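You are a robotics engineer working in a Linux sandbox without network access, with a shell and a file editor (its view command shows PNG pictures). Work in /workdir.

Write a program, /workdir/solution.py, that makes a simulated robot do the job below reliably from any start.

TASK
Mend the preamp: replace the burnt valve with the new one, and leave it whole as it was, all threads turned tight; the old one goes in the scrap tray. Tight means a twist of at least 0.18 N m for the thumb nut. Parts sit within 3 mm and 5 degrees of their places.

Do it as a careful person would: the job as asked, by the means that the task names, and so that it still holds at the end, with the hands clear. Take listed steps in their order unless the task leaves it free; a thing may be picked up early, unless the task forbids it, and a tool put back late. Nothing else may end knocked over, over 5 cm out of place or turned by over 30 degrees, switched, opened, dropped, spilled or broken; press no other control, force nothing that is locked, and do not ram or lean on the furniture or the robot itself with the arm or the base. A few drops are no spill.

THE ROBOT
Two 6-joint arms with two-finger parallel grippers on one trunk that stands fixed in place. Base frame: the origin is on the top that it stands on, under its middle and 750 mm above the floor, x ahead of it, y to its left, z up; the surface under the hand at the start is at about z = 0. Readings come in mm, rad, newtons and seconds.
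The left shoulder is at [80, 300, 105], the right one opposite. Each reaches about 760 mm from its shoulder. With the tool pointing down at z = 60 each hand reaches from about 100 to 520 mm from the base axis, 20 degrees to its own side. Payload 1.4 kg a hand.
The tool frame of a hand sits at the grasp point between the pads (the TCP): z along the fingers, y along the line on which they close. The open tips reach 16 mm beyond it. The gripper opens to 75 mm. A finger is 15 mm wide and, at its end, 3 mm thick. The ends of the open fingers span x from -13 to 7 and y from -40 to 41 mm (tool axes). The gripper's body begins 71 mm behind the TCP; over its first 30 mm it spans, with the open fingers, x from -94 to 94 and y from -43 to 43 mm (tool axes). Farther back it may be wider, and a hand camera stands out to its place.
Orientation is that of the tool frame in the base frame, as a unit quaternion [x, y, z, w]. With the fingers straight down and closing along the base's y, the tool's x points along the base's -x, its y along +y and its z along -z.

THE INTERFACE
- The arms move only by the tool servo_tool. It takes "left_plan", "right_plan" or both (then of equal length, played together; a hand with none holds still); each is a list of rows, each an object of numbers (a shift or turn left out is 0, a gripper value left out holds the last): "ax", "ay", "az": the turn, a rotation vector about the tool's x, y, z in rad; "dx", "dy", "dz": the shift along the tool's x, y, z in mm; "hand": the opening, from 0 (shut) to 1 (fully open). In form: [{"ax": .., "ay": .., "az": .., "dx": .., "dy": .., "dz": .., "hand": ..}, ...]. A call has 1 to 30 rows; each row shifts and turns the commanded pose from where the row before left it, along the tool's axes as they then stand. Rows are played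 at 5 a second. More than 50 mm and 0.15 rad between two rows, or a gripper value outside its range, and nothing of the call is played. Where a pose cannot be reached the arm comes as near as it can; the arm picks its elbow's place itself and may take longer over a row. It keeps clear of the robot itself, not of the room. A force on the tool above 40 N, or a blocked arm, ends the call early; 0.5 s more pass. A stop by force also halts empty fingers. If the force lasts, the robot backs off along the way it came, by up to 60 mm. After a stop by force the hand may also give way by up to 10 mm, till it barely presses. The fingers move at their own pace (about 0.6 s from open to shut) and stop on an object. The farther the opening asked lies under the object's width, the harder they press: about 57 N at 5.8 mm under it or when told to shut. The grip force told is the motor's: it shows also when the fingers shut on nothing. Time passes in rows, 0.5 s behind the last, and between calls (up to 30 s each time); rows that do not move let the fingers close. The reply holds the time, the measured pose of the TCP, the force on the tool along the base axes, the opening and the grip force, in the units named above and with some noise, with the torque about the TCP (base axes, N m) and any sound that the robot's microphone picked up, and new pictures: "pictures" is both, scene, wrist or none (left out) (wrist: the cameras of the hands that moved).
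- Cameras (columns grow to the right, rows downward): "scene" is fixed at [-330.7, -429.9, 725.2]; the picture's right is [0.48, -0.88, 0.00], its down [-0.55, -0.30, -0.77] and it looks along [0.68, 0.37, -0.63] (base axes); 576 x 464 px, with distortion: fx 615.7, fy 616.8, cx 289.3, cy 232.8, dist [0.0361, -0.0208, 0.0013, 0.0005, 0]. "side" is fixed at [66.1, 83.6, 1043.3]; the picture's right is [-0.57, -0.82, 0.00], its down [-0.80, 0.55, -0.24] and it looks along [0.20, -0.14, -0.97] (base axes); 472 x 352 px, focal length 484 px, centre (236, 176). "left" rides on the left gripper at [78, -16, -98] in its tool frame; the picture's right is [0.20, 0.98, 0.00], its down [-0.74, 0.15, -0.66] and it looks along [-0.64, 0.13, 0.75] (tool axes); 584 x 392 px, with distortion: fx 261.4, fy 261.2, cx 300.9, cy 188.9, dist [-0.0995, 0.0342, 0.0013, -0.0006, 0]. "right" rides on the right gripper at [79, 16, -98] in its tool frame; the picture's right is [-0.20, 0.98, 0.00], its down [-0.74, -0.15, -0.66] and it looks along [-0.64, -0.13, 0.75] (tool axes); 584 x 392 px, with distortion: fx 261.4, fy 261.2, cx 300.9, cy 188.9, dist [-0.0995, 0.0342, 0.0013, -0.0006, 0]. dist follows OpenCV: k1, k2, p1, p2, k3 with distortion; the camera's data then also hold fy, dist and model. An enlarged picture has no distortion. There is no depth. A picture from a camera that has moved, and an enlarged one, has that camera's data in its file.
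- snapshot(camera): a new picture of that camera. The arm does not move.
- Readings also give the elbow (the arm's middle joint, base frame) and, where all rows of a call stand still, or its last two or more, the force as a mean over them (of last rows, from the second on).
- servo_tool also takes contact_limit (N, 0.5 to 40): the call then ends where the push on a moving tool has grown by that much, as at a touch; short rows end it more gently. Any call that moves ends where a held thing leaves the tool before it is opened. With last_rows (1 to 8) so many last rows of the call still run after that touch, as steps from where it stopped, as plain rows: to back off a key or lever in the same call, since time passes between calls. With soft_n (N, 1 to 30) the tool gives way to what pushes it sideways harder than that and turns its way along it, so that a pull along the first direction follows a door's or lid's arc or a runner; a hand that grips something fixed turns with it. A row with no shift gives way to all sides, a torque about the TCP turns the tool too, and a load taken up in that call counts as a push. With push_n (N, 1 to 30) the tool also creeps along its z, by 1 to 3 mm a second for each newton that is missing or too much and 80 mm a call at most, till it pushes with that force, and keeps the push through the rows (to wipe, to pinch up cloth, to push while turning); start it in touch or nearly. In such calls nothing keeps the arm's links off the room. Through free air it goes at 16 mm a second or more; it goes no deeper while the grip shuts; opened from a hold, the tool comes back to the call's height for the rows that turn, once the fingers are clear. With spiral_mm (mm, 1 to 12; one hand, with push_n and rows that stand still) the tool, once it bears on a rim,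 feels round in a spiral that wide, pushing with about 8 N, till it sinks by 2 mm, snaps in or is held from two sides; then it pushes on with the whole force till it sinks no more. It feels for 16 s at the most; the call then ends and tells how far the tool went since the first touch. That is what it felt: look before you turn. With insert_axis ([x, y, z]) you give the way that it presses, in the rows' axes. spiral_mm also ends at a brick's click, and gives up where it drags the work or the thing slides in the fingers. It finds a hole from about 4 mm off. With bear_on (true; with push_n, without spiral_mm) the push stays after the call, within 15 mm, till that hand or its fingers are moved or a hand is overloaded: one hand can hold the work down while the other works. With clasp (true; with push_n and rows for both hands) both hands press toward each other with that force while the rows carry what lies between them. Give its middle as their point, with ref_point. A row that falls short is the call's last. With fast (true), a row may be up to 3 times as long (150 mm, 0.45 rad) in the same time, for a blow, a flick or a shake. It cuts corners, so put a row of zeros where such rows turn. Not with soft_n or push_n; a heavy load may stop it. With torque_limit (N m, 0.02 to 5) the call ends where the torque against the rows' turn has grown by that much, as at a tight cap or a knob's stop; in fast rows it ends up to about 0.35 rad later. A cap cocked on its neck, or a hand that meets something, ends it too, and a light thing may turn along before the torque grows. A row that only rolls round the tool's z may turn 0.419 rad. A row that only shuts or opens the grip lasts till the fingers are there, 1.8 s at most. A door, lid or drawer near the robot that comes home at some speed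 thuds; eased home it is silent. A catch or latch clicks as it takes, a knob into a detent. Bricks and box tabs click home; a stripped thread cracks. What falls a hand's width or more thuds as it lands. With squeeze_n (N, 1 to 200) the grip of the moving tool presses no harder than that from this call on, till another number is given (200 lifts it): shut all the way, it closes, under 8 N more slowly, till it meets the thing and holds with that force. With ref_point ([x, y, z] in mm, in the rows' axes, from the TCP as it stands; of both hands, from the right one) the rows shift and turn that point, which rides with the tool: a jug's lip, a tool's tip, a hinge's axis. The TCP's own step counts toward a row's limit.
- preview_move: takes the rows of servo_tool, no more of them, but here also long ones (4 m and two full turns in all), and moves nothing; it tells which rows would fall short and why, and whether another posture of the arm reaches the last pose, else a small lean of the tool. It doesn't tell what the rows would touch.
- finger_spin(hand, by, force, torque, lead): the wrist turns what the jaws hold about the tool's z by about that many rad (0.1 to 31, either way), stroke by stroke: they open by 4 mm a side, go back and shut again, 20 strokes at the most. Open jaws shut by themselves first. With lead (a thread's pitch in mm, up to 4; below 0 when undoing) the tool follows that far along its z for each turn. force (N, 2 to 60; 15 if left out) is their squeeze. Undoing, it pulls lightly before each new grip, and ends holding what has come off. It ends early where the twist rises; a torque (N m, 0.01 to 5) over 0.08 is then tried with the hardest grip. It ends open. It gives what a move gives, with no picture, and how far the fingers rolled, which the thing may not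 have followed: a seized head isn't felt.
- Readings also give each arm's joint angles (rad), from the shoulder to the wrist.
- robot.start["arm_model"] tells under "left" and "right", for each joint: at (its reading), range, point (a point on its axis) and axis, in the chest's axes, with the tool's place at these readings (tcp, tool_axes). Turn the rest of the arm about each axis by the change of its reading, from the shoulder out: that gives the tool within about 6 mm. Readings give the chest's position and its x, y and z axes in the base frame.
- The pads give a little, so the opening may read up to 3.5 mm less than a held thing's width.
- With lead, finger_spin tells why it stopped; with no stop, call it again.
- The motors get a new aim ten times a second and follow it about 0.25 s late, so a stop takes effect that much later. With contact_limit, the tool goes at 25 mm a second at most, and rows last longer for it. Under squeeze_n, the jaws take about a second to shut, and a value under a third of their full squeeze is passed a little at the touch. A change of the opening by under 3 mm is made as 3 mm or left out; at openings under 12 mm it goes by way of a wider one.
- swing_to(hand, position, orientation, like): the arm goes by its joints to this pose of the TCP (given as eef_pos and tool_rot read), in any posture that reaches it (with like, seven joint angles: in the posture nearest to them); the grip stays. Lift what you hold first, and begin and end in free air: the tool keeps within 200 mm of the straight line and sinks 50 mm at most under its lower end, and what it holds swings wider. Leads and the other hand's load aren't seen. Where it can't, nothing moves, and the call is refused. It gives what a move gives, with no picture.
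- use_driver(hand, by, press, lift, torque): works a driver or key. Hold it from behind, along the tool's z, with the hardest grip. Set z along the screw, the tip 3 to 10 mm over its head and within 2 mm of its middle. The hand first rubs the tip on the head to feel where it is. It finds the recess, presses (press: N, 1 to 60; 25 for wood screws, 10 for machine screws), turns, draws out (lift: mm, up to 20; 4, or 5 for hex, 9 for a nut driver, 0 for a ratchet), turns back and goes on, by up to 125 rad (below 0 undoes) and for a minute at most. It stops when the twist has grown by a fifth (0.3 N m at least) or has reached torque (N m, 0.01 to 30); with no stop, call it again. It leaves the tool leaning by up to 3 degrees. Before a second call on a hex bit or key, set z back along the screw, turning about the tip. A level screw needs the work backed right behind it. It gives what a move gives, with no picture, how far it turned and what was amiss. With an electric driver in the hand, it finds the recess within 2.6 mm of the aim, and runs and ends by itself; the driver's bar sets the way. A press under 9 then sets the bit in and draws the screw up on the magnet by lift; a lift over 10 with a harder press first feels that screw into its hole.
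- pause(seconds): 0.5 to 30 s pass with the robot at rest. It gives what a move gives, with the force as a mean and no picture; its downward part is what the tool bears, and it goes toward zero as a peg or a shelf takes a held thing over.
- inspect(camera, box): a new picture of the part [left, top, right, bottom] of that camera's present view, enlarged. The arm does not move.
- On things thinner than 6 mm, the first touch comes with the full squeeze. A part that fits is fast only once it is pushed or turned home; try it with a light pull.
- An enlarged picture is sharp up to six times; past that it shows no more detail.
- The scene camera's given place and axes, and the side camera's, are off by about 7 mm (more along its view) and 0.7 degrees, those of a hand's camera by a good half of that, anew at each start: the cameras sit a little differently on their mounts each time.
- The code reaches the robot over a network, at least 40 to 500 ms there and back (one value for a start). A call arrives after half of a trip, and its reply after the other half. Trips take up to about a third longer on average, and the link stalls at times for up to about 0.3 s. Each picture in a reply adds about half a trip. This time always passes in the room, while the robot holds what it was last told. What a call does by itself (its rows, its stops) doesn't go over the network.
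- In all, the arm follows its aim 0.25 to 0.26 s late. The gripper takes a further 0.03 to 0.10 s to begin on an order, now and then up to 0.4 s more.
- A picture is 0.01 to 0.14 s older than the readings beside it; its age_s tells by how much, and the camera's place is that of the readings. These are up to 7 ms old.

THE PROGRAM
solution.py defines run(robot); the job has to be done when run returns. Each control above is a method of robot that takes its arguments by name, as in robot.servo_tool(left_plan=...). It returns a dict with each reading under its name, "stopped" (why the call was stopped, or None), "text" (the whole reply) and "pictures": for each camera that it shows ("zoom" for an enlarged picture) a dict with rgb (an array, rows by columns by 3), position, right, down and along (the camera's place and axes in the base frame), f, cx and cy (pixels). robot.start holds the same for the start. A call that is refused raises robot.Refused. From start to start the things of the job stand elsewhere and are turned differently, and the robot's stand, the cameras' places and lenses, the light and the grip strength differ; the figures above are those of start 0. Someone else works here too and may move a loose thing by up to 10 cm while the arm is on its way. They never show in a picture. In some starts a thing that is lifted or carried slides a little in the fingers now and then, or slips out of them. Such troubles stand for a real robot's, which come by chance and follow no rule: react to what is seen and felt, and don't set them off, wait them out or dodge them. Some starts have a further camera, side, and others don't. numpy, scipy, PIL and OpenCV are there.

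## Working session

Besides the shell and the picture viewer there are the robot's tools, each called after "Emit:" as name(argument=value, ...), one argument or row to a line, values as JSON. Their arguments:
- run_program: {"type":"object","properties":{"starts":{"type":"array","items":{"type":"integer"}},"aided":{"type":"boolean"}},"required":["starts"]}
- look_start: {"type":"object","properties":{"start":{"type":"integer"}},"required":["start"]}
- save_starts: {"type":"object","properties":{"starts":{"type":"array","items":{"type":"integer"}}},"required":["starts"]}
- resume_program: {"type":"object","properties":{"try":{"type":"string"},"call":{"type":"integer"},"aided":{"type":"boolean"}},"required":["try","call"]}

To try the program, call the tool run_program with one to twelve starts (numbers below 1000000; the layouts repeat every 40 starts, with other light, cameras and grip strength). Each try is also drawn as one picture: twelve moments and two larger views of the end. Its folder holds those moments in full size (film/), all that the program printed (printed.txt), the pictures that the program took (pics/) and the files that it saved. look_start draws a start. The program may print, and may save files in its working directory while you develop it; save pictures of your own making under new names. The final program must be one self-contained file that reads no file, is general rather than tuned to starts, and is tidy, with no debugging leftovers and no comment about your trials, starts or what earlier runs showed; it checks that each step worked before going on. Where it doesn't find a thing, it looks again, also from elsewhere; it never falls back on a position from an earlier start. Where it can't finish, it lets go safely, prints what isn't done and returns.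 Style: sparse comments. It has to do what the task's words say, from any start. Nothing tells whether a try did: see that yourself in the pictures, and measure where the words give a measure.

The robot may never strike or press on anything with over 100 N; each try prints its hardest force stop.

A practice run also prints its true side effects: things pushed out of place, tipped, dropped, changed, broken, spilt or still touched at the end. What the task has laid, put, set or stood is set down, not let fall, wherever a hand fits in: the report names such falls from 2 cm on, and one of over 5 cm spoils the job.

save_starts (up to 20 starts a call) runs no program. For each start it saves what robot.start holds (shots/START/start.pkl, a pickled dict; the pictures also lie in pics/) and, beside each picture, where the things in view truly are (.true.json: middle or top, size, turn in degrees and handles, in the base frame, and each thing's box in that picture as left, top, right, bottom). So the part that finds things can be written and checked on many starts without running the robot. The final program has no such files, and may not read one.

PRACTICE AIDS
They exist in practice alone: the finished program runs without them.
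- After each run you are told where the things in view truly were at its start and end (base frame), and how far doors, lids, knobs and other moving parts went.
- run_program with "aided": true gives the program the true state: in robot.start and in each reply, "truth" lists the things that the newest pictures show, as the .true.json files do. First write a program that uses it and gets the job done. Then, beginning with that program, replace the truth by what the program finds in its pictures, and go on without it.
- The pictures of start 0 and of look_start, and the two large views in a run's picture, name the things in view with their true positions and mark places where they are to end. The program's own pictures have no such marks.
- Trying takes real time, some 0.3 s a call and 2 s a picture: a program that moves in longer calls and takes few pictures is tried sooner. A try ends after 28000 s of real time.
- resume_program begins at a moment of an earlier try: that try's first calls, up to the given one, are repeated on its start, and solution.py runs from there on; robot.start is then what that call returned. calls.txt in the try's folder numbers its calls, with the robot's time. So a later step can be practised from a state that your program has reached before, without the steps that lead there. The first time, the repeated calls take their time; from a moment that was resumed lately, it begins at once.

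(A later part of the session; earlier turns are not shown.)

```bash
cd /workdir && sed -n 900,1330p solution.py
```

```text
    def scan(self, arm, pic, outline, near, turns, tiles):
        """The best fit of an outline among the upright poses round that one, on its level."""
        poses = [pose(near[:3, 3], Z * (yaw_of(near) + rad(a))) for a in turns]
        differ = lambda T, U: norm((T - U)[:3, 3]) > 15 or abs(wrap(yaw_of(T) - yaw_of(U))) > 0.2
        deg = (2, 2, 4) if arm.sightings else 4
        fits = [fit(pic, outline, inv(arm.camera) @ T, 12, deg, reaches=(14, 10, 8, 6, 4, 3, 2, 2))
                for T in distinct(search(pic, arm.camera, outline, poses, tiles), 6, differ)]
        best = max(fits, key=lambda f: f.count * f.share)
        return best if best.share > 0.85 else match(pic, outline, best.T, 12, deg)

    def see(self, arm, thing, reach=12, without=()):
        """Measure a thing near where it is believed to stand; returns the picture unless that shows it gone."""
        pic = arm.masked(arm.picture(), self.load(arm))
        T0, outline = inv(arm.camera) @ thing.T, self.outline(thing, without)
        if len(in_picture(pic, outline(inv(T0)[:3, 3]), T0)[0]) < 27:
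            return pic
        if isinstance(thing, Round):
            swing = 0.1 if abs(thing.T[2, 2]) > 0.9 else 10
            found = match(pic, outline, T0, (15, 15, 3), (1, 1, swing), reach, thing.pivot(thing.T))
            good = thing.coloured(pic, found.T) and self.accept_round(arm, thing, found, thing.T)
        else:
            found = match(pic, outline, T0, 10, 4, reach, pose(inv(T0)[:3, 3]))
            good = self.accept(arm, thing, found)
            if not good:
                found = self.scan(arm, pic, outline, thing.T, [a for a in thing.turns if abs(a) < 8], 1)
                good = found.count > 45 and self.accept(arm, thing, found, max(0.6, 0.72 - 0.06 * self.troubles))
        return pic if good else None

    def look(self, arm, thing, reach=12, without=()):
        pic = self.see(arm, thing, reach, without)
        if not pic:
            thing.lost = True
            raise Trouble(f'the {thing.name} is not where it was')
        return pic

    def seek(self, arm, thing, near):
        """Search the present view for a large thing on the table, round this pose."""
        pic = arm.masked(arm.picture(), self.load(arm))
        outline = self.outline(thing, screened=False)
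        found = self.scan(arm, pic, outline, near, thing.turns, 3)
        good = self.accept(arm, thing, found)
        return good

    def borne(self, thing):
        """A test whether a pose leaves a round part resting on something. The holder's wood can pass for a nut."""
        solids, wood = self.others(thing, self.tray, *self.load(self.busy)) + TABLE, [Placed(HOLDER[0], self.holder.T)]

        def test(T):
            P = apply(T, thing.points)
            return abs(clearance(P, solids)) < 8 and (isinstance(thing, Valve) or clearance(P, wood) > 5)

        return test

    def identify(self, arm, thing, p):
        """Look closely along the line of sight to p for a round part, in every way that it can lie."""
        pic = arm.masked(self.close_up(arm, p, thing.zoom), self.twins(thing))
        camera, borne = arm.camera, self.borne(thing)
        eye, fits = camera[:3, 3], [(Fit(inv(camera) @ pose(p), 0.0, 0), pose(p))]
        for T in (up(rest, level) for rest in thing.rests(thing.spacing) for level in LEVELS):
            sight = (p - eye) * (apply(T, thing.waist) - eye)[2] / (p - eye)[2]
            T = pose((eye + sight) * (1, 1, 0)) @ T
            outline = shape(thing.details, self.others(thing, self.tray, frame=T))
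            T = search(pic, camera, outline, [T], 1, 3.0)[0]
            if borne(T):
                found = fit(pic, outline, inv(camera) @ T, 15, (4, 4, 10), thing.pivot(T), (10, 8, 6, 4, 3, 2, 2))
                if found.count > max(40, thing.plenty * found.share) and thing.coloured(pic, found.T):
                    fits.append((found, T))
        found, T = max(fits, key=lambda f: f[0].count * f[0].share)
        return found, T

    def seek_round(self, arm, thing, near):
        """Search the present view for a round part, and go closer to one that shows poorly."""
        pic = arm.masked(self.see(arm, self.preamp, 24) or arm.picture(), self.twins(thing))
        ray, borne = lambda T: unit(apply(T, thing.waist) - arm.camera[:3, 3]), self.borne(thing)
        poses = [pose((*near[:2, 3], level)) @ T for T in thing.rests(2 * thing.spacing) for level in LEVELS]
        poses = filter(borne, search(pic, arm.camera, shape(thing.solids), poses, 5, 4.0))
        fits = [(Fit(None, 0.0, 0), None)]
        for T in distinct(poses, 5, lambda T, U: norm(ray(T) - ray(U)) > 0.1):
            if fits[-1][0].share < 0.8:
                fits.append(self.identify(arm, thing, apply(T, thing.waist)))
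        found, T = max(fits, key=lambda f: f[0].share)
        if found.share < 0.42:
            return False
        if found.share < 0.8:
            seen = arm.camera @ found.T
            self.travel(arm, self.vantage(arm, thing, apply(seen, thing.points), 0.92))
            found, T = self.identify(arm, thing, apply(seen, thing.waist))
        return self.accept_round(arm, thing, found, T)

    def seek_cage(self, arm, cage, near):
        """Search the present view for the cage, on the table or fallen back on to the preamp."""
        pic, outline = arm.masked(arm.picture()), shape(CAGE)
        found = max((self.scan(arm, pic, outline, up(near, z), cage.turns, 3) for z in (0, 45, 100)),
                    key=lambda f: f.count * f.share)
        T = arm.camera @ found.T
        if found.share < 0.8 or found.count < 60 or T[2, 3] < -10:
            return False
        if apply(T, cage.points)[:, 2].max() < 93:
            return self.accept(arm, cage, found)
        cage.put(self.preamp, T)
        pic = self.see(arm, self.preamp, 24, [cage])
        return bool(pic) and self.measure(arm, pic, cage, 8, 6) > 0.7

    def vantage(self, arm, thing, cloud, steep=0.75):
        """A pose of the hand, high over everything, from which its camera has a good view of these points."""
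        blind, body = arm.masked(arm.lens, self.load(arm)), self.body(arm, arm.width)
        height = max(165, 140 + body[:, 2].max())
        views = np.array([hand_pose((x, y, height), arm.bearing((x, y, 0)) + rad(yaw), rad(lean))
                          for x in range(110, 391, 35) for y in np.arange(-420, 100, 40) * arm.mirror[1]
                          for yaw in range(-60, 61, 20) for lean in (5, 20)])
        cameras = views @ arm.mount
        eyes, clouds = np.broadcast_arrays(cameras[:, None, :3, 3], cloud)
        P = (clouds - eyes) @ cameras[:, :3, :3]
        shown = blind.shows(blind.project(P), 15) & (P[..., 2] > 50)
        if isinstance(thing, Round):
            shown &= ~blocked(clouds, eyes, self.others(thing, self.tray, *self.load(arm)))
        merits = (shown * np.minimum(unit(eyes - clouds)[..., 2], steep)).mean(1)
        merits -= [norm((view - arm.tool)[:3, 3]) / 1200 + norm(turn_of(inv(view) @ arm.tool)) / 25 for view in views]
        for k in self.ranked(-merits, 0.03):
            if clearance(apply(views[k], body), ROBOT) > 30 and arm.shortfall(views[k]) < 2:
                return views[k]
        raise Trouble('there is no place to look from')

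    def hunt(self, arm, thing):
        """Look for a thing from above, from one place after another; returns whether it is found."""
        seek, cloud = self.seek_cage if thing is self.cage else self.seek, thing.points
        last = upright(thing.T if thing.let_go_at is None else thing.let_go_at)
        if isinstance(thing, Round):
            seek, cloud = self.seek_round, np.mgrid[-45:46:15, -45:46:15, 10:47:36].reshape(3, -1).T
        for x, y in ((0, 0), (-80, 0), (0, 80), (80, 0), (0, -80), (-110, 110), (110, 110), (110, -110), (-110, -110)):
            near = pose((x, y, -last[2, 3])) @ last
            self.travel(arm, self.vantage(arm, thing, apply(near, cloud)))
            if seek(arm, thing, near):
                thing.lost = False
                return True
        return False

    def fallen_back(self, arm, valve):
        """Whether a valve has dropped into the holder or into the free socket."""
        was = valve.T
        for base, at in ((self.holder, pose(Z * 20)), (self.preamp, pose(SOCKETS[self.burnt] + 2 * Z))):
            valve.put(base, base.T @ at)
            if norm((valve.T - was)[:2, 3]) < 45 and self.see(arm, base, 24, [valve]):
                pic = self.close_up(arm, apply(valve.T, 20 * Z))
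                if self.measure(arm, pic, valve, (0.5, 0.5, 2), (1, 1, 0.1)) > 0.6:
                    valve.at, valve.lost = at, False
                    return True
        valve.put(None, was)
        return False

    def find(self, arm, thing):
        if not (isinstance(thing, Valve) and self.fallen_back(arm, thing) or self.hunt(arm, thing)):
            raise Stuck(f'the {thing.name} cannot be found')

    def measure(self, arm, pic, thing, mm, deg):
        """Measure how a thing sits on the one below it, which this picture has just placed."""
        found = match(pic, self.outline(thing), inv(arm.camera) @ thing.T, mm, deg)
        share = found.share * (found.count > 15)
        if share > 0.55:
            thing.put(thing.on, arm.camera @ found.T)
        return share

    def close_up(self, arm, P, zoom=2):
        return arm.masked(arm.picture(arm.box(apply(inv(arm.camera), P), zoom)))

    def in_hand(self, arm, thing):
        """Measure how a held thing sits between the fingers; it may have slid."""
        middle = apply(thing.T, thing.points.mean(0))
        pic = arm.masked(arm.picture()) if thing is self.cage else self.close_up(arm, middle)
        valves = self.others(thing, self.preamp, self.holder, self.tray, self.cage, frame=arm.tool)
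        outline = shape([Placed(solid, thing.at) for solid in thing.solids], valves)
        found = match(pic, outline, inv(arm.mount), (1.5, 1, 1.5), (1.5, 2, 1.5), 10)
        if found.share < 0.75:
            slid = match(pic, outline, inv(arm.mount), (6, 1, 6), (1.5, 10, 1.5), 64)
            found = slid if slid.share > max(0.66, found.share + 0.15) else found
        if found.share > 0.5:
            thing.at = arm.mount @ found.T @ thing.at

    # ------------------------------------------------------------ moving

    def load(self, bearer):
        return [t for t in self.things if t.on is bearer]

    def body(self, arm, opening):
        return np.vstack([arm.points(opening)] + [apply(t.at, t.points) for t in self.load(arm)])

    def travel(self, arm, goal, opening=None):
        """Go to a pose, as low over the things between as is safe, once the other arm is out of the way."""
        if arm is not self.busy:
            self.withdraw(self.busy)
            self.busy = arm
        start, obstacles = arm.tool, self.others(*self.load(arm)) + ROBOT + TABLE
        points = self.body(arm, max(arm.width, opening or 0))
        if clearance(apply(goal, points), obstacles) < -2:
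            raise Trouble(f'there is no room for the {arm.side} hand')
        middle = arm.forward((arm.q + arm.solve(goal, arm.zero)) / 2 + arm.offset)
        middle[:3, 3] = (start[:3, 3] + goal[:3, 3]) / 2
        ways = []
        for height in np.arange(min(start[2, 3], goal[2, 3], 214), 215, 10):
            way = [up(T, max(0, height - T[2, 3])) for T in (start, middle, goal)]
            swept = np.array([apply(arm.forward(q + arm.offset), points) for q in arm.route(way, 12, since=way[0])])
            ways.append((clearance(swept, obstacles).min(), way))
            if ways[-1][0] > 14:
                break
        way = max(ways, key=lambda w: w[0])[1]
        arm.move(*way, goal, opening=opening)

    def withdraw(self, arm):
        home = hand_pose(np.array([270, -345, 160]) * arm.mirror, rad(-12) * arm.mirror[1])
        if norm((home - arm.tool)[:3, 3]) > 20:
            self.travel(arm, home)

    def choose(self, arm, thing, grasps, places=(), choosy=False):
        """The grasp, in the thing's frame, with the best reach and room here and at those places, or None.

        When choosy, one that is cramped or has just failed will not do.
        """
        obstacles, points, limit = self.others(thing), arm.points(thing.opening), 5 if choosy else 10

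        def cost(T, grasp):
            P = apply(T @ grasp, points)
            P[:, 2] = np.maximum(P[:, 2], apply(T, thing.points)[:, 2].min() + 10)
            cramped = max(0, 9 - clearance(P, obstacles), 8 - clearance(P, ROBOT) / 2)
            return cramped + arm.shortfall(T @ grasp) if cramped < limit else cramped

        costs = np.array([[cost(T, grasp) for T in (thing.T, *places)] for grasp in grasps])
        hands = thing.T @ np.array(grasps)
        eyes = (hands @ arm.mount)[:, :3, 3]
        unseen = blocked(*np.broadcast_arrays(apply(thing.T, thing.waist), eyes), obstacles) * (thing.on is None)
        askew = np.array(grasps)[:, 2, 2]
        tried = np.array([sum(norm((hand - T) * (30, 30, 30, 1)) < 14 for T in self.failed) for hand in hands])
        order, unfit = np.linspace(0, 1.5, len(grasps)), costs.max(1) + limit * tried * choosy >= limit
        best = self.ranked(costs.sum(1) + 100 * unfit + 3 * unseen + 4 * askew + 4 * tried + order, 0.15)[0]
        return None if unfit[best] else grasps[best]

    def take(self, arm, thing, grasp):
        """Come down on a thing from above and shut the fingers on it."""
        base = thing.on or thing
        if grasp is None:
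            base.lost = True
            raise Trouble(f'the hand cannot get at the {thing.name}')
        self.failed.append(thing.T @ grasp)
        self.travel(arm, thing.over(thing.T @ grasp, 22), thing.opening)
        self.look(arm, base, 24)
        self.failed[-1] = thing.T @ grasp
        arm.move(thing.over(thing.T @ grasp, 22))
        arm.move(thing.T @ grasp, step=8)
        self.see(arm, base)
        if arm.settle(thing.T @ grasp, 1.2) > 7:
            raise Trouble(f'the hand does not get down to the {thing.name}')
        arm.grip(0, thing.squeeze)
        if abs(arm.width - thing.width) > 4:
            base.lost = True
            raise Trouble(f'the {thing.name} does not come between the fingers')
        arm.holds, self.failed = thing.width, []
        thing.put(arm, thing.T)
        self.in_hand(arm, thing)

    def release(self, arm, thing, on, opening):
        """Ease the push, open the fingers and go up clear of the thing."""
        hand = arm.tool
        arm.move(hand, free=False)
        thing.put(on, upright(thing.T) if thing.T[2, 2] > 0.9 else thing.T)
        arm.grip(opening)
        arm.move(thing.over(hand, 14), step=8)

    def spot(self, arm, thing):
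        """A free place on the table for the held thing, best one where the hand can come for it again."""
        hand = thing.setting()
        axis = (hand @ thing.at)[:3, 2]
        again = hand_pose(hand[:3, 3], 0, -np.sign(axis[0]) * STEEPEST * (axis[2] < 0.9))
        grid = [(x, y, a) for x in range(90, 345, 15) for y in np.arange(-210, 150, 15) * arm.mirror[1]
                for a in range(-90, 91, 30)]
        places = [pose((x, y, 0), Z * (arm.bearing((x, y, 0)) + rad(a))) for x, y, a in grid]
        for hands in ([hand, again], [hand]) if isinstance(thing, Round) else [[hand]]:
            points = np.vstack([apply(T, self.body(arm, thing.opening)[::2]) for T in hands])
            gaps = clearance(np.array([apply(T, points) for T in places]), self.others(thing) + ROBOT)
            costs = [norm(np.subtract(p, thing.berth)) + 0.3 * abs(a) for *p, a in grid] - 8 * np.minimum(gaps, 32)
            for k in self.ranked(costs, 25):
                if gaps[k] > 8 and all(arm.shortfall(up(places[k] @ T, z)) < 0.5 for T in hands for z in (-15, 45)):
                    return places[k]
        raise Trouble(f'there is no free place for the {thing.name}')

    def set_down(self, arm, thing, place):
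        self.travel(arm, up(place @ thing.setting(), 30))
        self.in_hand(arm, thing)
        hand = place @ thing.setting()
        arm.move(up(hand, 8), step=6)
        for depth in (7, 15):
            arm.move(up(hand, -depth), step=2.5, free=False)
            if arm.tool[2, 3] > hand[2, 3] - depth + 3.5:
                break
        self.release(arm, thing, None, thing.opening)

    def park(self, arm, thing):
        """Set the held thing down: the new valve in its holder if it can be, else on the table."""
        if not (thing is self.new and self.stand_in_holder(arm)):
            self.set_down(arm, thing, self.spot(arm, thing))
            self.see(arm, thing)

    def means(self, thing, arms):
        """One of these arms and its grasp on a round part; a cramped grasp only if there is no other."""
        for choosy in (True, False):
            for arm in arms:
                grasp = self.choose(arm, thing, thing.holds(arm, (0, 20, -20, 40, -40)), choosy=choosy)
                if grasp is not None:
                    return arm, grasp
        (thing.on or thing).lost = True
        raise Trouble(f'the hands cannot get at the {thing.name}')

    def set_afresh(self, arm, thing):
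        """Move a round part out into the open, and nearer to upright if it isn't."""
        def step():
            if not isinstance(thing.on, Arm):
                taker, grasp = self.means(thing, (arm, self.left if arm is self.right else self.right))
                if taker is not self.busy:
                    self.find(taker, thing)
                    taker, grasp = self.means(thing, [taker])
                self.take(taker, thing, grasp)
                taker.move(up(taker.tool, 30), step=5)
            self.park(thing.on, thing)

        self.attempt(step)
        if thing.on is None:
            self.find(self.busy, thing)

    def fetch(self, arm, thing, choice):
        """Lift a round part by the grasp that choice gives; while it gives none, set the part down afresh."""
        for _ in range(6):
            grasp = choice()
            if grasp is not None:
                self.take(arm, thing, grasp)
                return arm.move(up(arm.tool, SPIGOT + 20), step=4)
            self.set_afresh(arm, thing)
        raise Stuck(f'the {thing.name} cannot be taken the right way')

    def align(self, arm, thing, base, at):
        """Hold a thing at this pose in the frame of another, as the camera sees the two."""
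        for _ in range(4):
            self.look(arm, base)
            self.in_hand(arm, thing)
            goal = base.T @ at
            off = inv(goal) @ thing.T
            if norm(off[:2, 3]) < 0.7 and abs(off[2, 3]) < 2 and norm(turn_of(off)) < rad(1.2):
                break
            arm.move(goal @ inv(thing.at), step=4, point=thing.at[:3, 3])
            arm.settle(goal @ inv(thing.at), 0.6, 3, thing.at[:3, 3])

    def feel_in(self, arm, thing, T, twist):
        """Lower a thing to where it first meets its seat and feel round until it sinks in."""
        drift = np.zeros(3)
        for r in (0, 2, 3.5, 5):
            ring = [(r * np.cos(a), r * np.sin(a), np.sin(2 * a)) for a in np.arange(0, 2 * np.pi, 2 / r)] if r else []
            arm.move(*[T @ pose(np.array([x, y, -6.5]) - drift, Z * twist * s) @ inv(thing.at)
                       for x, y, s in ring + [(0, 0, 0)]], step=2, free=False, point=thing.at[:3, 3])
            off = (inv(T) @ thing.T)[:3, 3]
            if off[2] < -4:
                return True
            drift += np.clip(off, -4, 4) * (0.7, 0.7, 0)
        return False

    def insert(self, arm, thing, base, at, twist):
        """Bring a thing just over this pose in the frame of another, where it meets its seat, and get it started."""
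        for _ in range(4):
            arm.move(base.T @ up(at, 5) @ inv(thing.at), step=4, point=thing.at[:3, 3])
            self.align(arm, thing, base, up(at, 5))
            if self.feel_in(arm, thing, base.T @ at, twist):
                return
        self.back_off(arm)
        if base is self.preamp:
            self.park(arm, thing)
        raise Trouble(f'the {thing.name} does not go in')

    # ------------------------------------------------------------ the nuts

    def roll_range(self, k):
        """The widest arc of bearings, up to 200 degrees, over which the hand can stand upright on a stud."""
        p = apply(self.preamp.T, STUDS[k] + Z * (NUT_GRIP + 7))
        yaws = self.right.bearing(p) + rad(np.arange(-110, 111, 10))
        short = np.array([self.right.shortfall(hand_pose(p, yaw)) for yaw in yaws])
        _, i, j = max((j - i - 1.2 * short[i:j + 1].max() ** 2, i, j)
                      for i in range(len(yaws)) for j in range(i + 6, min(i + 21, len(yaws))))
        return yaws[i], yaws[j]

    def on_stud(self, k, z, yaw):
        """The hand's pose on a nut that stands z above its seat."""
        return hand_pose(apply(self.preamp.T, STUDS[k] + Z * (z + NUT_GRIP)), yaw)

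    def arc(self, k, z, a, b):
        return [self.on_stud(k, z, yaw) for yaw in np.linspace(a, b, int(abs(b - a) / 0.3) + 2)[1:]]

    def nut_height(self, k):
        arm, nut = self.right, self.nuts[k]
        pic = self.see(arm, self.preamp, without=[nut])
        if pic:
            self.measure(arm, pic, nut, (0.5, 0.5, 4), (1, 1, 0.1))
        nut.at = pose(STUDS[k] + Z * (nut.at[2, 3] - STUDS[k][2]))
        return nut.at[2, 3] - STUDS[k][2]

    def straddle(self, k, yaw):
        """Put the open fingers round a nut on its stud; returns the nut's height."""
        arm = self.right
        self.travel(arm, self.on_stud(k, 30, yaw), 44)
        self.look(arm, self.preamp, 24)
        z = max(0, self.nut_height(k))
        arm.move(self.on_stud(k, 30, yaw), self.on_stud(k, z, yaw), step=6)
        return z

    def unscrew(self, k):
        arm, nut = self.right, self.nuts[k]
        first, last = self.roll_range(k)
        gain = PITCH * (last - first) / (2 * np.pi)
        z = self.straddle(k, first)
        for stroke in range(int(2 * THREAD / gain)):
            if stroke % 4 == 0:
                z = np.clip(self.nut_height(k), max(0, z - 1), z + 1)
                arm.move(self.on_stud(k, z, first))
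            start = arm.tool[2, 3] + gain
            z += gain
            nut.at = pose(STUDS[k] + Z * z)
            arm.move(*self.arc(k, z, first, last), self.on_stud(k, z + 6, last), turn=0.4, opening=0,
                     fast=stroke > 0, free=False)
            if arm.tool[2, 3] - start > 3.2:
                arm.move(self.on_stud(k, z + 11, last), step=3, free=False)
                if arm.tool[2, 3] - start > 7:
                    break
            arm.move(self.on_stud(k, z, last), free=False)
            arm.move(*self.arc(k, z, last, first), turn=0.4, opening=44, fast=True)
        else:
            raise Trouble('a nut does not come off')
        nut.on, nut.at, arm.holds = arm, inv(hand_pose(Z * NUT_GRIP, 0)), nut.width
```

```bash
cd /workdir && sed -n 1330,1760p solution.py
```

```text
        nut.on, nut.at, arm.holds = arm, inv(hand_pose(Z * NUT_GRIP, 0)), nut.width
        arm.move(self.on_stud(k, STUD_TIP + 14, last), step=5)
        self.in_hand(arm, nut)

    def remove_nut(self, k):
        nut = self.nuts[k]
        if nut.on is self.preamp:
            self.unscrew(k)
        if nut.on is self.right:
            self.park(self.right, nut)
        elif nut.heights.min() > 15:
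            self.set_afresh(self.right, nut)

    def bare_stud(self, k):
        """Where a stud stands in the preamp's frame, measured on the stud itself if it shows."""
        arm, T = self.right, self.preamp.T @ pose(STUDS[k])
        pic = arm.masked(self.close_up(arm, T[:3, 3]), self.load(arm))
        found = match(pic, shape(STUD), inv(arm.camera) @ T, (1.5, 1.5, 0.1), 0.1, 16)
        shift = (inv(T) @ arm.camera @ found.T)[:3, 3]
        return STUDS[k] + shift * (found.share > 0.75 and found.count > 9 and norm(shift) < 4)

    def start_nut(self, k):
        """Put the held nut on its stud, turn it a stroke and try it with a light pull."""
        arm, nut = self.right, self.nuts[k]
        first, last = self.roll_range(k)
        stud, last = STUDS[k], last - (last - first) * 0.1 * (self.troubles % 3)
        nut.at = nut.at @ pose(turn=Z * hand_yaw(inv(nut.at)))
        at = lambda z, yaw: pose(stud + Z * z, Z * (yaw - yaw_of(self.preamp.T)))
        hand = lambda z, yaw: self.preamp.T @ at(z, yaw) @ inv(nut.at)
        self.travel(arm, hand(STUD_TIP + 28, last))
        self.look(arm, self.preamp, 24)
        self.in_hand(arm, nut)
        stud = self.bare_stud(k)
        arm.move(hand(STUD_TIP + 18, last), point=nut.at[:3, 3])
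        self.insert(arm, nut, self.preamp, at(STUD_TIP, last), rad(6))
        arm.move(hand(THREAD - 3, last), step=2, free=False)
        arm.move(*[hand(THREAD - 3, yaw) for yaw in np.linspace(last, first, 14)], turn=0.15, free=False)
        low = arm.tool[2, 3]
        arm.move(hand((inv(self.preamp.T) @ nut.T)[2, 3] - STUDS[k][2] + 8, first), step=2, free=False)
        if arm.tool[2, 3] - low > 5:
            raise Trouble('a nut does not take the thread')
        arm.move(hand(THREAD, first), step=3, free=False)
        nut.on, nut.at = self.preamp, pose(STUDS[k] + Z * (THREAD - 0.5))
        arm.grip(44)

    def tighten(self, k, z, yaw):
        """Turn a nut on in small steps; returns whether it bears the twist of a tight one."""
        arm = self.right
        arm.grip(0)
        twists = [0]
        for turn in range(2, 46, 3):
            arm.move(self.on_stud(k, z, yaw - rad(turn)), free=False)
            twists.append(arm.read('ft_torque')[2])
            if min(twists[-2:]) > TIGHT or abs(arm.width - self.nuts[k].width) > 3:
                break
        arm.move(arm.tool, free=False)
        arm.grip(44)
        return min(twists[-2:]) > TIGHT

    def run_down(self, k):
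        arm, nut = self.right, self.nuts[k]
        first, last = self.roll_range(k)
        gain = PITCH * (last - first) / (2 * np.pi)
        z = nut.at[2, 3] - STUDS[k][2]
        if norm((self.on_stud(k, z, first) - arm.tool)[:3, 3]) > 6:
            z = self.straddle(k, last)
        yaw, stiff = hand_yaw(arm.tool), False
        for _ in range(int(3 * THREAD / gain)):
            middle = (first + last) / 2
            arm.move(*self.arc(k, z, middle + wrap(yaw - middle), last), turn=0.4, opening=44, fast=True)
            z = max(0, np.clip(self.nut_height(k), z - 1, z + 1))
            arm.move(self.on_stud(k, z, last))
            if stiff and self.tighten(k, z, last):
                break
            if not stiff:
                nut.at = pose(STUDS[k] + Z * max(0, z - gain))
                reply = arm.move(*self.arc(k, z - gain, last, first), turn=0.4 if z > 1.5 else 0.14, opening=0,
                                 fast=z > 1.5, torque_limit=0.2, free=False)
                arm.move(arm.tool, free=False)
                z = max(0, z - gain)
            stiff = not stiff and (reply['cut'] or arm.read('ft_torque')[2] > 0.2)
            yaw = hand_yaw(arm.tool)
        else:
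            raise Trouble('a nut does not get tight')
        arm.move(up(arm.tool, 32), step=8)
        if self.nut_height(k) > 3.5:
            raise Trouble('a nut is tight but not down on the cage')

    def nut_grasp(self, nut):
        """The best grasp from straight above on a loose nut, if it stands."""
        p = apply(nut.T, Z * NUT_GRIP)
        yaws = self.right.bearing(p) + rad(sorted(range(-90, 91, 15), key=abs))
        grasps = [inv(nut.T) @ hand_pose(p, yaw) for yaw in yaws]
        return self.choose(self.right, nut, grasps, choosy=bool(self.failed)) if nut.stands else None

    def refit_nut(self, k):
        arm, nut = self.right, self.nuts[k]
        if nut.on is None:
            self.fetch(arm, nut, lambda: self.nut_grasp(nut))
        if nut.on is arm:
            self.start_nut(k)
        self.run_down(k)

    # ------------------------------------------------------------ the cage

    def take_cage(self):
        arm, cage, seat = self.right, self.cage, self.preamp.T @ pose(CAGE_AT)
        grasps = [hand_pose((0, 0, 46), yaw, rad(lean)) for lean in (6, 9, 12, 15, 18) for yaw in (np.pi, 0)]
        self.take(arm, cage, self.choose(arm, cage, grasps, [seat, up(seat, 100)]))

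    def over_preamp(self, z):
        return self.preamp.T @ pose(CAGE_AT + Z * z) @ inv(self.cage.at)

    def lift_cage(self):
        arm, cage = self.right, self.cage
        perched, above = cage.on is self.preamp, upright(up(cage.at, CAGE_AT[2] + 102 - cage.at[2, 3]))
        self.take_cage()
        arm.move(up(arm.tool, 18), step=3, free=False)
        if perched:
            self.in_hand(arm, cage)
            self.see(arm, self.preamp)
            arm.move(self.preamp.T @ above @ inv(cage.at), step=8, point=cage.at[:3, 3])
            self.in_hand(arm, cage)

    def remove_cage(self):
        if self.cage.on is self.preamp:
            self.lift_cage()
        if self.cage.on is self.right:
            self.park(self.right, self.cage)

    def lower_cage(self):
        arm, cage = self.right, self.cage
        self.find(arm, self.preamp)
        self.travel(arm, self.over_preamp(106))
        self.in_hand(arm, cage)
        arm.settle(self.over_preamp(102), 2, point=cage.at[:3, 3])
        for z in (80, 58):
            arm.move(self.over_preamp(z), step=4, free=False, point=cage.at[:3, 3])
            if (inv(self.over_preamp(z)) @ arm.tool)[2, 3] < -6:
                raise Trouble('the cage does not go down over the valves')
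        self.see(arm, self.preamp)
        self.in_hand(arm, cage)
        self.insert(arm, cage, self.preamp, pose(CAGE_AT + Z * 15.5), rad(1.5))

    def seat_cage(self, vigour):
        """The studs have shoulders: work the cage to and fro until its holes are down over them."""
        arm, cage = self.right, self.cage
        arm.move(self.over_preamp(0), step=2.5, free=False)
        self.see(arm, self.preamp)
        for r in vigour * np.array([2.0, 4.0]):
            ring = [pose(CAGE_AT + (r * np.cos(a), r * np.sin(a), -2), Z * rad(0.6) * r * np.sin(3 * a))
                    for a in np.arange(18) * 0.35]
            arm.move(*[self.preamp.T @ T @ inv(cage.at) for T in ring], self.over_preamp(-2), free=False)
        self.release(arm, cage, self.preamp, OPEN)
        self.measure(arm, self.look(arm, self.preamp, without=[cage]), cage, 3, 3)
        ends = apply(cage.at, (STUDS - CAGE_AT) * X)[:, 2] - CAGE_AT[2]
        return ends.max() < 1.5

    def refit_cage(self):
        arm, cage = self.right, self.cage
        for vigour in (1, 1.5, 0.7, 2):
            if cage.on is self.preamp and norm(cage.at[:3, 3] - CAGE_AT) < 8:
                self.take_cage()
            else:
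                if cage.on is not arm:
                    self.lift_cage()
                self.lower_cage()
            if self.seat_cage(vigour):
                cage.at = pose(np.r_[cage.at[:2, 3], CAGE_AT[2]], Z * yaw_of(cage.at))
                return
        raise Trouble('the cage does not sit down on the chassis')

    # ------------------------------------------------------------ the valves

    def find_burnt(self):
        """A burnt valve's cap has turned white all over; a good one's is a dark mirror."""
        arm = self.right
        disc = np.array([(x, y, 53) for x in range(-6, 7, 2) for y in range(-6, 7, 2)])
        for p, yaw, lean in (((-40, -40, 150), 90, 0), ((-30, -75, 120), 100, 25)):
            self.travel(arm, self.preamp.T @ hand_pose(p, rad(yaw), rad(lean)), OPEN)
            self.look(arm, self.preamp, 24)
            pic = self.close_up(arm, apply(self.preamp.T, SOCKETS.mean(0) + Z * 40))
            caps = [np.percentile(pic.sample(pic.project(apply(inv(arm.camera) @ valve.T, disc))).mean(-1), 25)
                    for valve in self.valves]
            if max(caps) > 1.6 * min(caps):
                self.burnt = int(np.argmax(caps))
                return
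        raise Trouble('neither valve looks burnt')

    def pull(self, old):
        arm = self.right
        grasps = [hand_pose((0, 0, 44), rad(yaw), rad(lean)) for lean in (15, 25) for yaw in (180, 165, 150, 135, 90)]
        self.take(arm, old, self.choose(arm, old, grasps, [up(old.T, 60)]))
        hand = arm.tool
        for pull in range(6, 43, 6):
            arm.move(up(hand, pull), step=2, free=False)
            if arm.tool[2, 3] - hand[2, 3] > SPIGOT:
                break
        arm.move(up(hand, 50), step=5)
        self.in_hand(arm, old)

    def lay_in_tray(self, old):
        """Stand the valve's foot on the tray's floor, aslant, and let it swing down between the pads."""
        arm, tray = self.right, self.tray

        def floor():
            bearing = arm.bearing(tray.T[:3, 3])
            return pose(tray.T[:3, 3] + 4 * Z, Z * (bearing + wrap(yaw_of(tray.T) - bearing, np.pi / 2)))

        self.travel(arm, floor() @ hand_pose((0, 0, 110), 0, rad(-10)))
        self.look(arm, tray, 30)
        self.in_hand(arm, old)
        if abs(old.at[2, 2]) < 0.5:
            return self.set_down(arm, old, floor())
        foot = apply(old.at, -SPIGOT * Z)
        slant, length = rad(35), norm(foot)
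        lean = np.arctan2(foot[0], foot[2]) - slant
        way = [floor() @ hand_pose((length * np.sin(a) - 36, 0, length * np.cos(a) + 2 + 13 * s), 0, lean * (1 - s))
               for s, a in zip(np.linspace(0, 1, 8), np.linspace(slant, np.pi / 2, 8))]
        arm.move(up(way[0], 50), up(way[0], 15), step=10)
        arm.grip(0, 10)
        arm.move(up(way[0], -2), step=2.5, free=False)
        arm.move(*way, step=4, free=False)
        hand = arm.tool
        old.put(None, floor() @ old.grounded(pose(turn=Y * rad(94)) @ pose((0, 0, -SPIGOT - 9))))
        arm.grip(50)
        arm.move(up(hand, 80), step=10)

    def in_tray(self, old):
        return old.on is None and TRAY[0].gap(apply(inv(self.tray.T) @ old.T, old.waist)) < 0

    def scrap_old(self):
        if self.burnt is None:
            self.find_burnt()
        arm, old = self.right, self.valves[self.burnt]
        if old.on is self.preamp:
            self.pull(old)
        elif old.on is None and not self.in_tray(old):
            self.fetch(arm, old, lambda: self.choose(arm, old, old.holds(arm, [0])))
        if old.on is arm:
            self.lay_in_tray(old)
            if not (self.see(arm, old, 30) or self.hunt(arm, old)):
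                print('The burnt valve was laid in the tray, but it is not to be seen there.')
        if not self.in_tray(old):
            raise Trouble('the burnt valve is not in the tray')

    def stand_in_holder(self, arm):
        """Put the held new valve back in its holder; returns False if the hand holds it too far askew for that."""
        new, holder = self.new, self.holder
        obstacles, points = self.others(new) + ROBOT + TABLE, arm.points(new.opening)
        hand = lambda at, z: holder.T @ up(at, z) @ inv(new.at)

        def cost(at):
            outward = hand(at, 0)[:2, 2] @ unit((holder.T[:3, 3] - arm.pivots[0])[:2])
            room = clearance(apply(hand(at, 0), points), obstacles)
            return arm.shortfall(hand(at, 0)) + arm.shortfall(hand(at, 45)) + max(0, 12 - room) - outward

        at = min((pose(Z * 20, Z * rad(a)) for a in range(0, 360, 15)), key=cost)
        if cost(at) > 3:
            return False
        self.travel(arm, pose((hand(at, 0) @ arm.mount)[:3, 1] * (60, 60, 0)) @ hand(at, 45))
        self.look(arm, holder, 30)
        self.travel(arm, hand(at, 30))
        self.insert(arm, new, holder, up(at, SPIGOT), rad(4))
        arm.move(hand(at, -2), step=2, free=False)
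        self.release(arm, new, holder, new.opening)
        new.at = at
        return True

    def socket_grasp(self):
        """A grasp on the new valve with which the hand can offer it to the socket, the right way round."""
        seat = self.preamp.T @ pose(SOCKETS[self.burnt])
        grasps = [hand_pose((0, 0, 45), rad(yaw), rad(lean))
                  for lean in (30, 35, 25, 40) for yaw in (35, 45, 25, 15, 60)]
        return self.choose(self.left, self.new, grasps, [seat, up(seat, 50)])

    def keyed_grasp(self):
        """Look round the new valve, if it stands, for its stripe, and choose the grasp by that."""
        arm, new = self.left, self.new
        for yaw in (0, -50, 50, -100) if new.stands else ():
            view = pose(new.T[:3, 3], Z * rad(yaw)) @ hand_pose((-50, 0, 100), 0, rad(15))
            if arm.shortfall(view) > 5 or clearance(apply(view, arm.points(OPEN)), self.others() + ROBOT) < 10:
                continue
            self.travel(arm, view, OPEN)
            self.look(arm, new.on or new, 30)
            pic = self.close_up(arm, apply(new.T, 20 * Z))
            self.measure(arm, pic, new, (1.5, 1.5, 0.5), (1, 1, 0.1))
            spin = stripe(pic, inv(arm.camera) @ new.T)
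            if spin is not None:
                new.at = new.at @ spin
                return self.socket_grasp()
        return None

    def over_socket(self, z):
        return self.preamp.T @ pose(SOCKETS[self.burnt] + Z * z) @ inv(self.new.at)

    def offer(self):
        """Bring the held valve to its socket and get its spigot in."""
        arm, new = self.left, self.new
        self.in_hand(arm, new)
        self.find(arm, self.preamp)
        homeward = unit((arm.pivots[0] - self.over_socket(0)[:3, 3]) * (1, 1, 0))
        self.travel(arm, pose(70 * homeward) @ self.over_socket(100))
        self.see(arm, self.preamp, 24)
        self.travel(arm, self.over_socket(40))
        self.look(arm, self.preamp, 20)
        self.in_hand(arm, new)
        arm.move(self.over_socket(40), point=new.at[:3, 3])
        self.insert(arm, new, self.preamp, pose(SOCKETS[self.burnt] + Z * (SPIGOT - 1)), rad(4))

    def push_home(self):
        """Push the valve into its socket and let go of it; returns whether it was heard to snap in."""
        arm, snapped = self.left, False
        arm.move(self.over_socket(0), step=2, free=False)
        for force in (25, 28, 31):
            if not snapped:
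                self.see(arm, self.preamp)
                sound = arm.press(self.over_socket(0), force)['text']
                snapped = 'snap' in sound or 'click' in sound
        self.release(arm, self.new, self.preamp, 40)
        return snapped

    def plug_in(self):
        arm, new, seat = self.left, self.new, SOCKETS[self.burnt]
        if not self.snapped:
            if new.on is self.preamp:
                self.take(arm, new, self.socket_grasp())
                arm.move(up(arm.tool, 6), step=2, free=False)
            else:
                if new.on is not arm:
                    self.fetch(arm, new, self.keyed_grasp)
                self.offer()
            self.snapped = self.push_home()
        self.look(arm, self.preamp, without=[new])
        seen = self.measure(arm, self.close_up(arm, apply(new.T, 20 * Z)), new, (0.5, 0.5, 5), (2, 2, 0.1)) > 0.6
        if seen and new.at[2, 3] > seat[2] + 6:
            new.put(None, new.T)
            new.lost, self.snapped = True, False
            raise Trouble('the new valve does not sit in its socket')
        new.at = pose(seat + 2 * Z * (not self.snapped))
        if not (self.snapped or seen and self.troubles > 3):
            raise Trouble('the new valve does not snap in')

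    # ------------------------------------------------------------ the whole

    def survey(self):
        right, left = self.right, self.left
        for arm in (right, left):
            found = arm.find_camera()
            arm.move(up(arm.tool, 160 - arm.tool[2, 3]), hand_pose(np.array([260, -300, 165]) * arm.mirror, 0))
            if not (found or arm.find_camera()):
                raise Trouble(f'the {arm.side} camera does not show the fingers')
        left.move(hand_pose((215, 205, 160), rad(-10)))
        right.move(hand_pose((200, -200, 168), rad(20)))
        for arm, thing, p in ((right, self.preamp, (270, -160, 0)), (right, self.tray, (290, -380, 0)),
                              (left, self.holder, (290, 190, 0))):
            thing.at = pose(p, Z * rad(-90))
            if not self.seek(arm, thing, thing.T):
                self.find(arm, thing)
        self.travel(left, pose(self.holder.T[:3, 3]) @ hand_pose((-30, 80, 150), rad(-45), rad(15)))
        self.see(left, self.holder, 30)

    def back_off(self, arm):
        """Go straight up, clear of everything; first away from the robot's body if that has stopped the arm."""
        arm.move(pose(np.array([25, 0, 15]) * (arm.hemmed and not arm.holds)) @ arm.tool, free=False)
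        if not arm.holds:
            arm.grip(max(44, min(OPEN, arm.width + 18)))
        lowest = apply(arm.tool, self.body(arm, arm.width))[:, 2].min()
        arm.move(up(arm.tool, np.clip(140 - lowest, 10, 140)), step=8, free=False)
        arm.aim = arm.q

    def recover(self):
        """Get clear and find whatever has slipped out of the fingers or is not where it was."""
        arm = self.busy
        for thing in () if arm.holds else self.load(arm):
            thing.put(None, thing.grounded(thing.T))
            thing.lost = True
        self.back_off(arm)
        for thing in self.things:
            if thing.lost:
                self.find(arm, thing)

    def attempt(self, step, *details):
        """Do a step; after a trouble, get clear, look again and go on from where things stand."""
        for self.troubles in range(7):
            try:
                if self.troubles:
                    self.recover()
                return step(*details)
            except (Trouble, np.linalg.LinAlgError) as trouble:
                why = str(trouble)
        raise Stuck(why)

    def let_go(self):
        """Set down what is held and take the hand away, as far as that can be done."""
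        arm = self.busy
        with suppress(Trouble):
            self.back_off(arm)
        with suppress(Trouble):
            for thing in self.load(arm) if arm.holds else ():
                self.set_down(arm, thing, self.spot(arm, thing))
        with suppress(Trouble):
            self.withdraw(arm)


def run(robot):
    job = Job(robot)
    steps = [('finding the preamp, the new valve and the tray', job.survey),
             ('taking off the first nut', job.remove_nut, 0),
             ('taking off the second nut', job.remove_nut, 1),
             ('lifting off the cage', job.remove_cage),
             ('putting the burnt valve in the tray', job.scrap_old),
             ('plugging in the new valve', job.plug_in),
             ('putting the cage back', job.refit_cage),
             ('tightening the second nut', job.refit_nut, 1),
             ('tightening the first nut', job.refit_nut, 0),
             ('taking the hands away', job.withdraw, job.right)]
    for k, (_, *step) in enumerate(steps):
        try:
            job.attempt(*step)
        except Stuck as why:
            print(f'Stopped, because {why}. Not done: ' + '; '.join(what for what, *_ in steps[k:-1]) + '.')
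            job.let_go()
            return
    print('The preamp is mended.')
```

```bash
cd /workdir && cp solution.py src/sol_043.py && md5sum solution.py && grep -n "open(\|imwrite\|pickle\|truth\|#D" solution.py; ls -d */ | head -30
```

```text
00e262459e76e89dc2ddd20a7b21ba24  solution.py
__pycache__/
pics/
runs/
shots/
src/
start0/
v/
```

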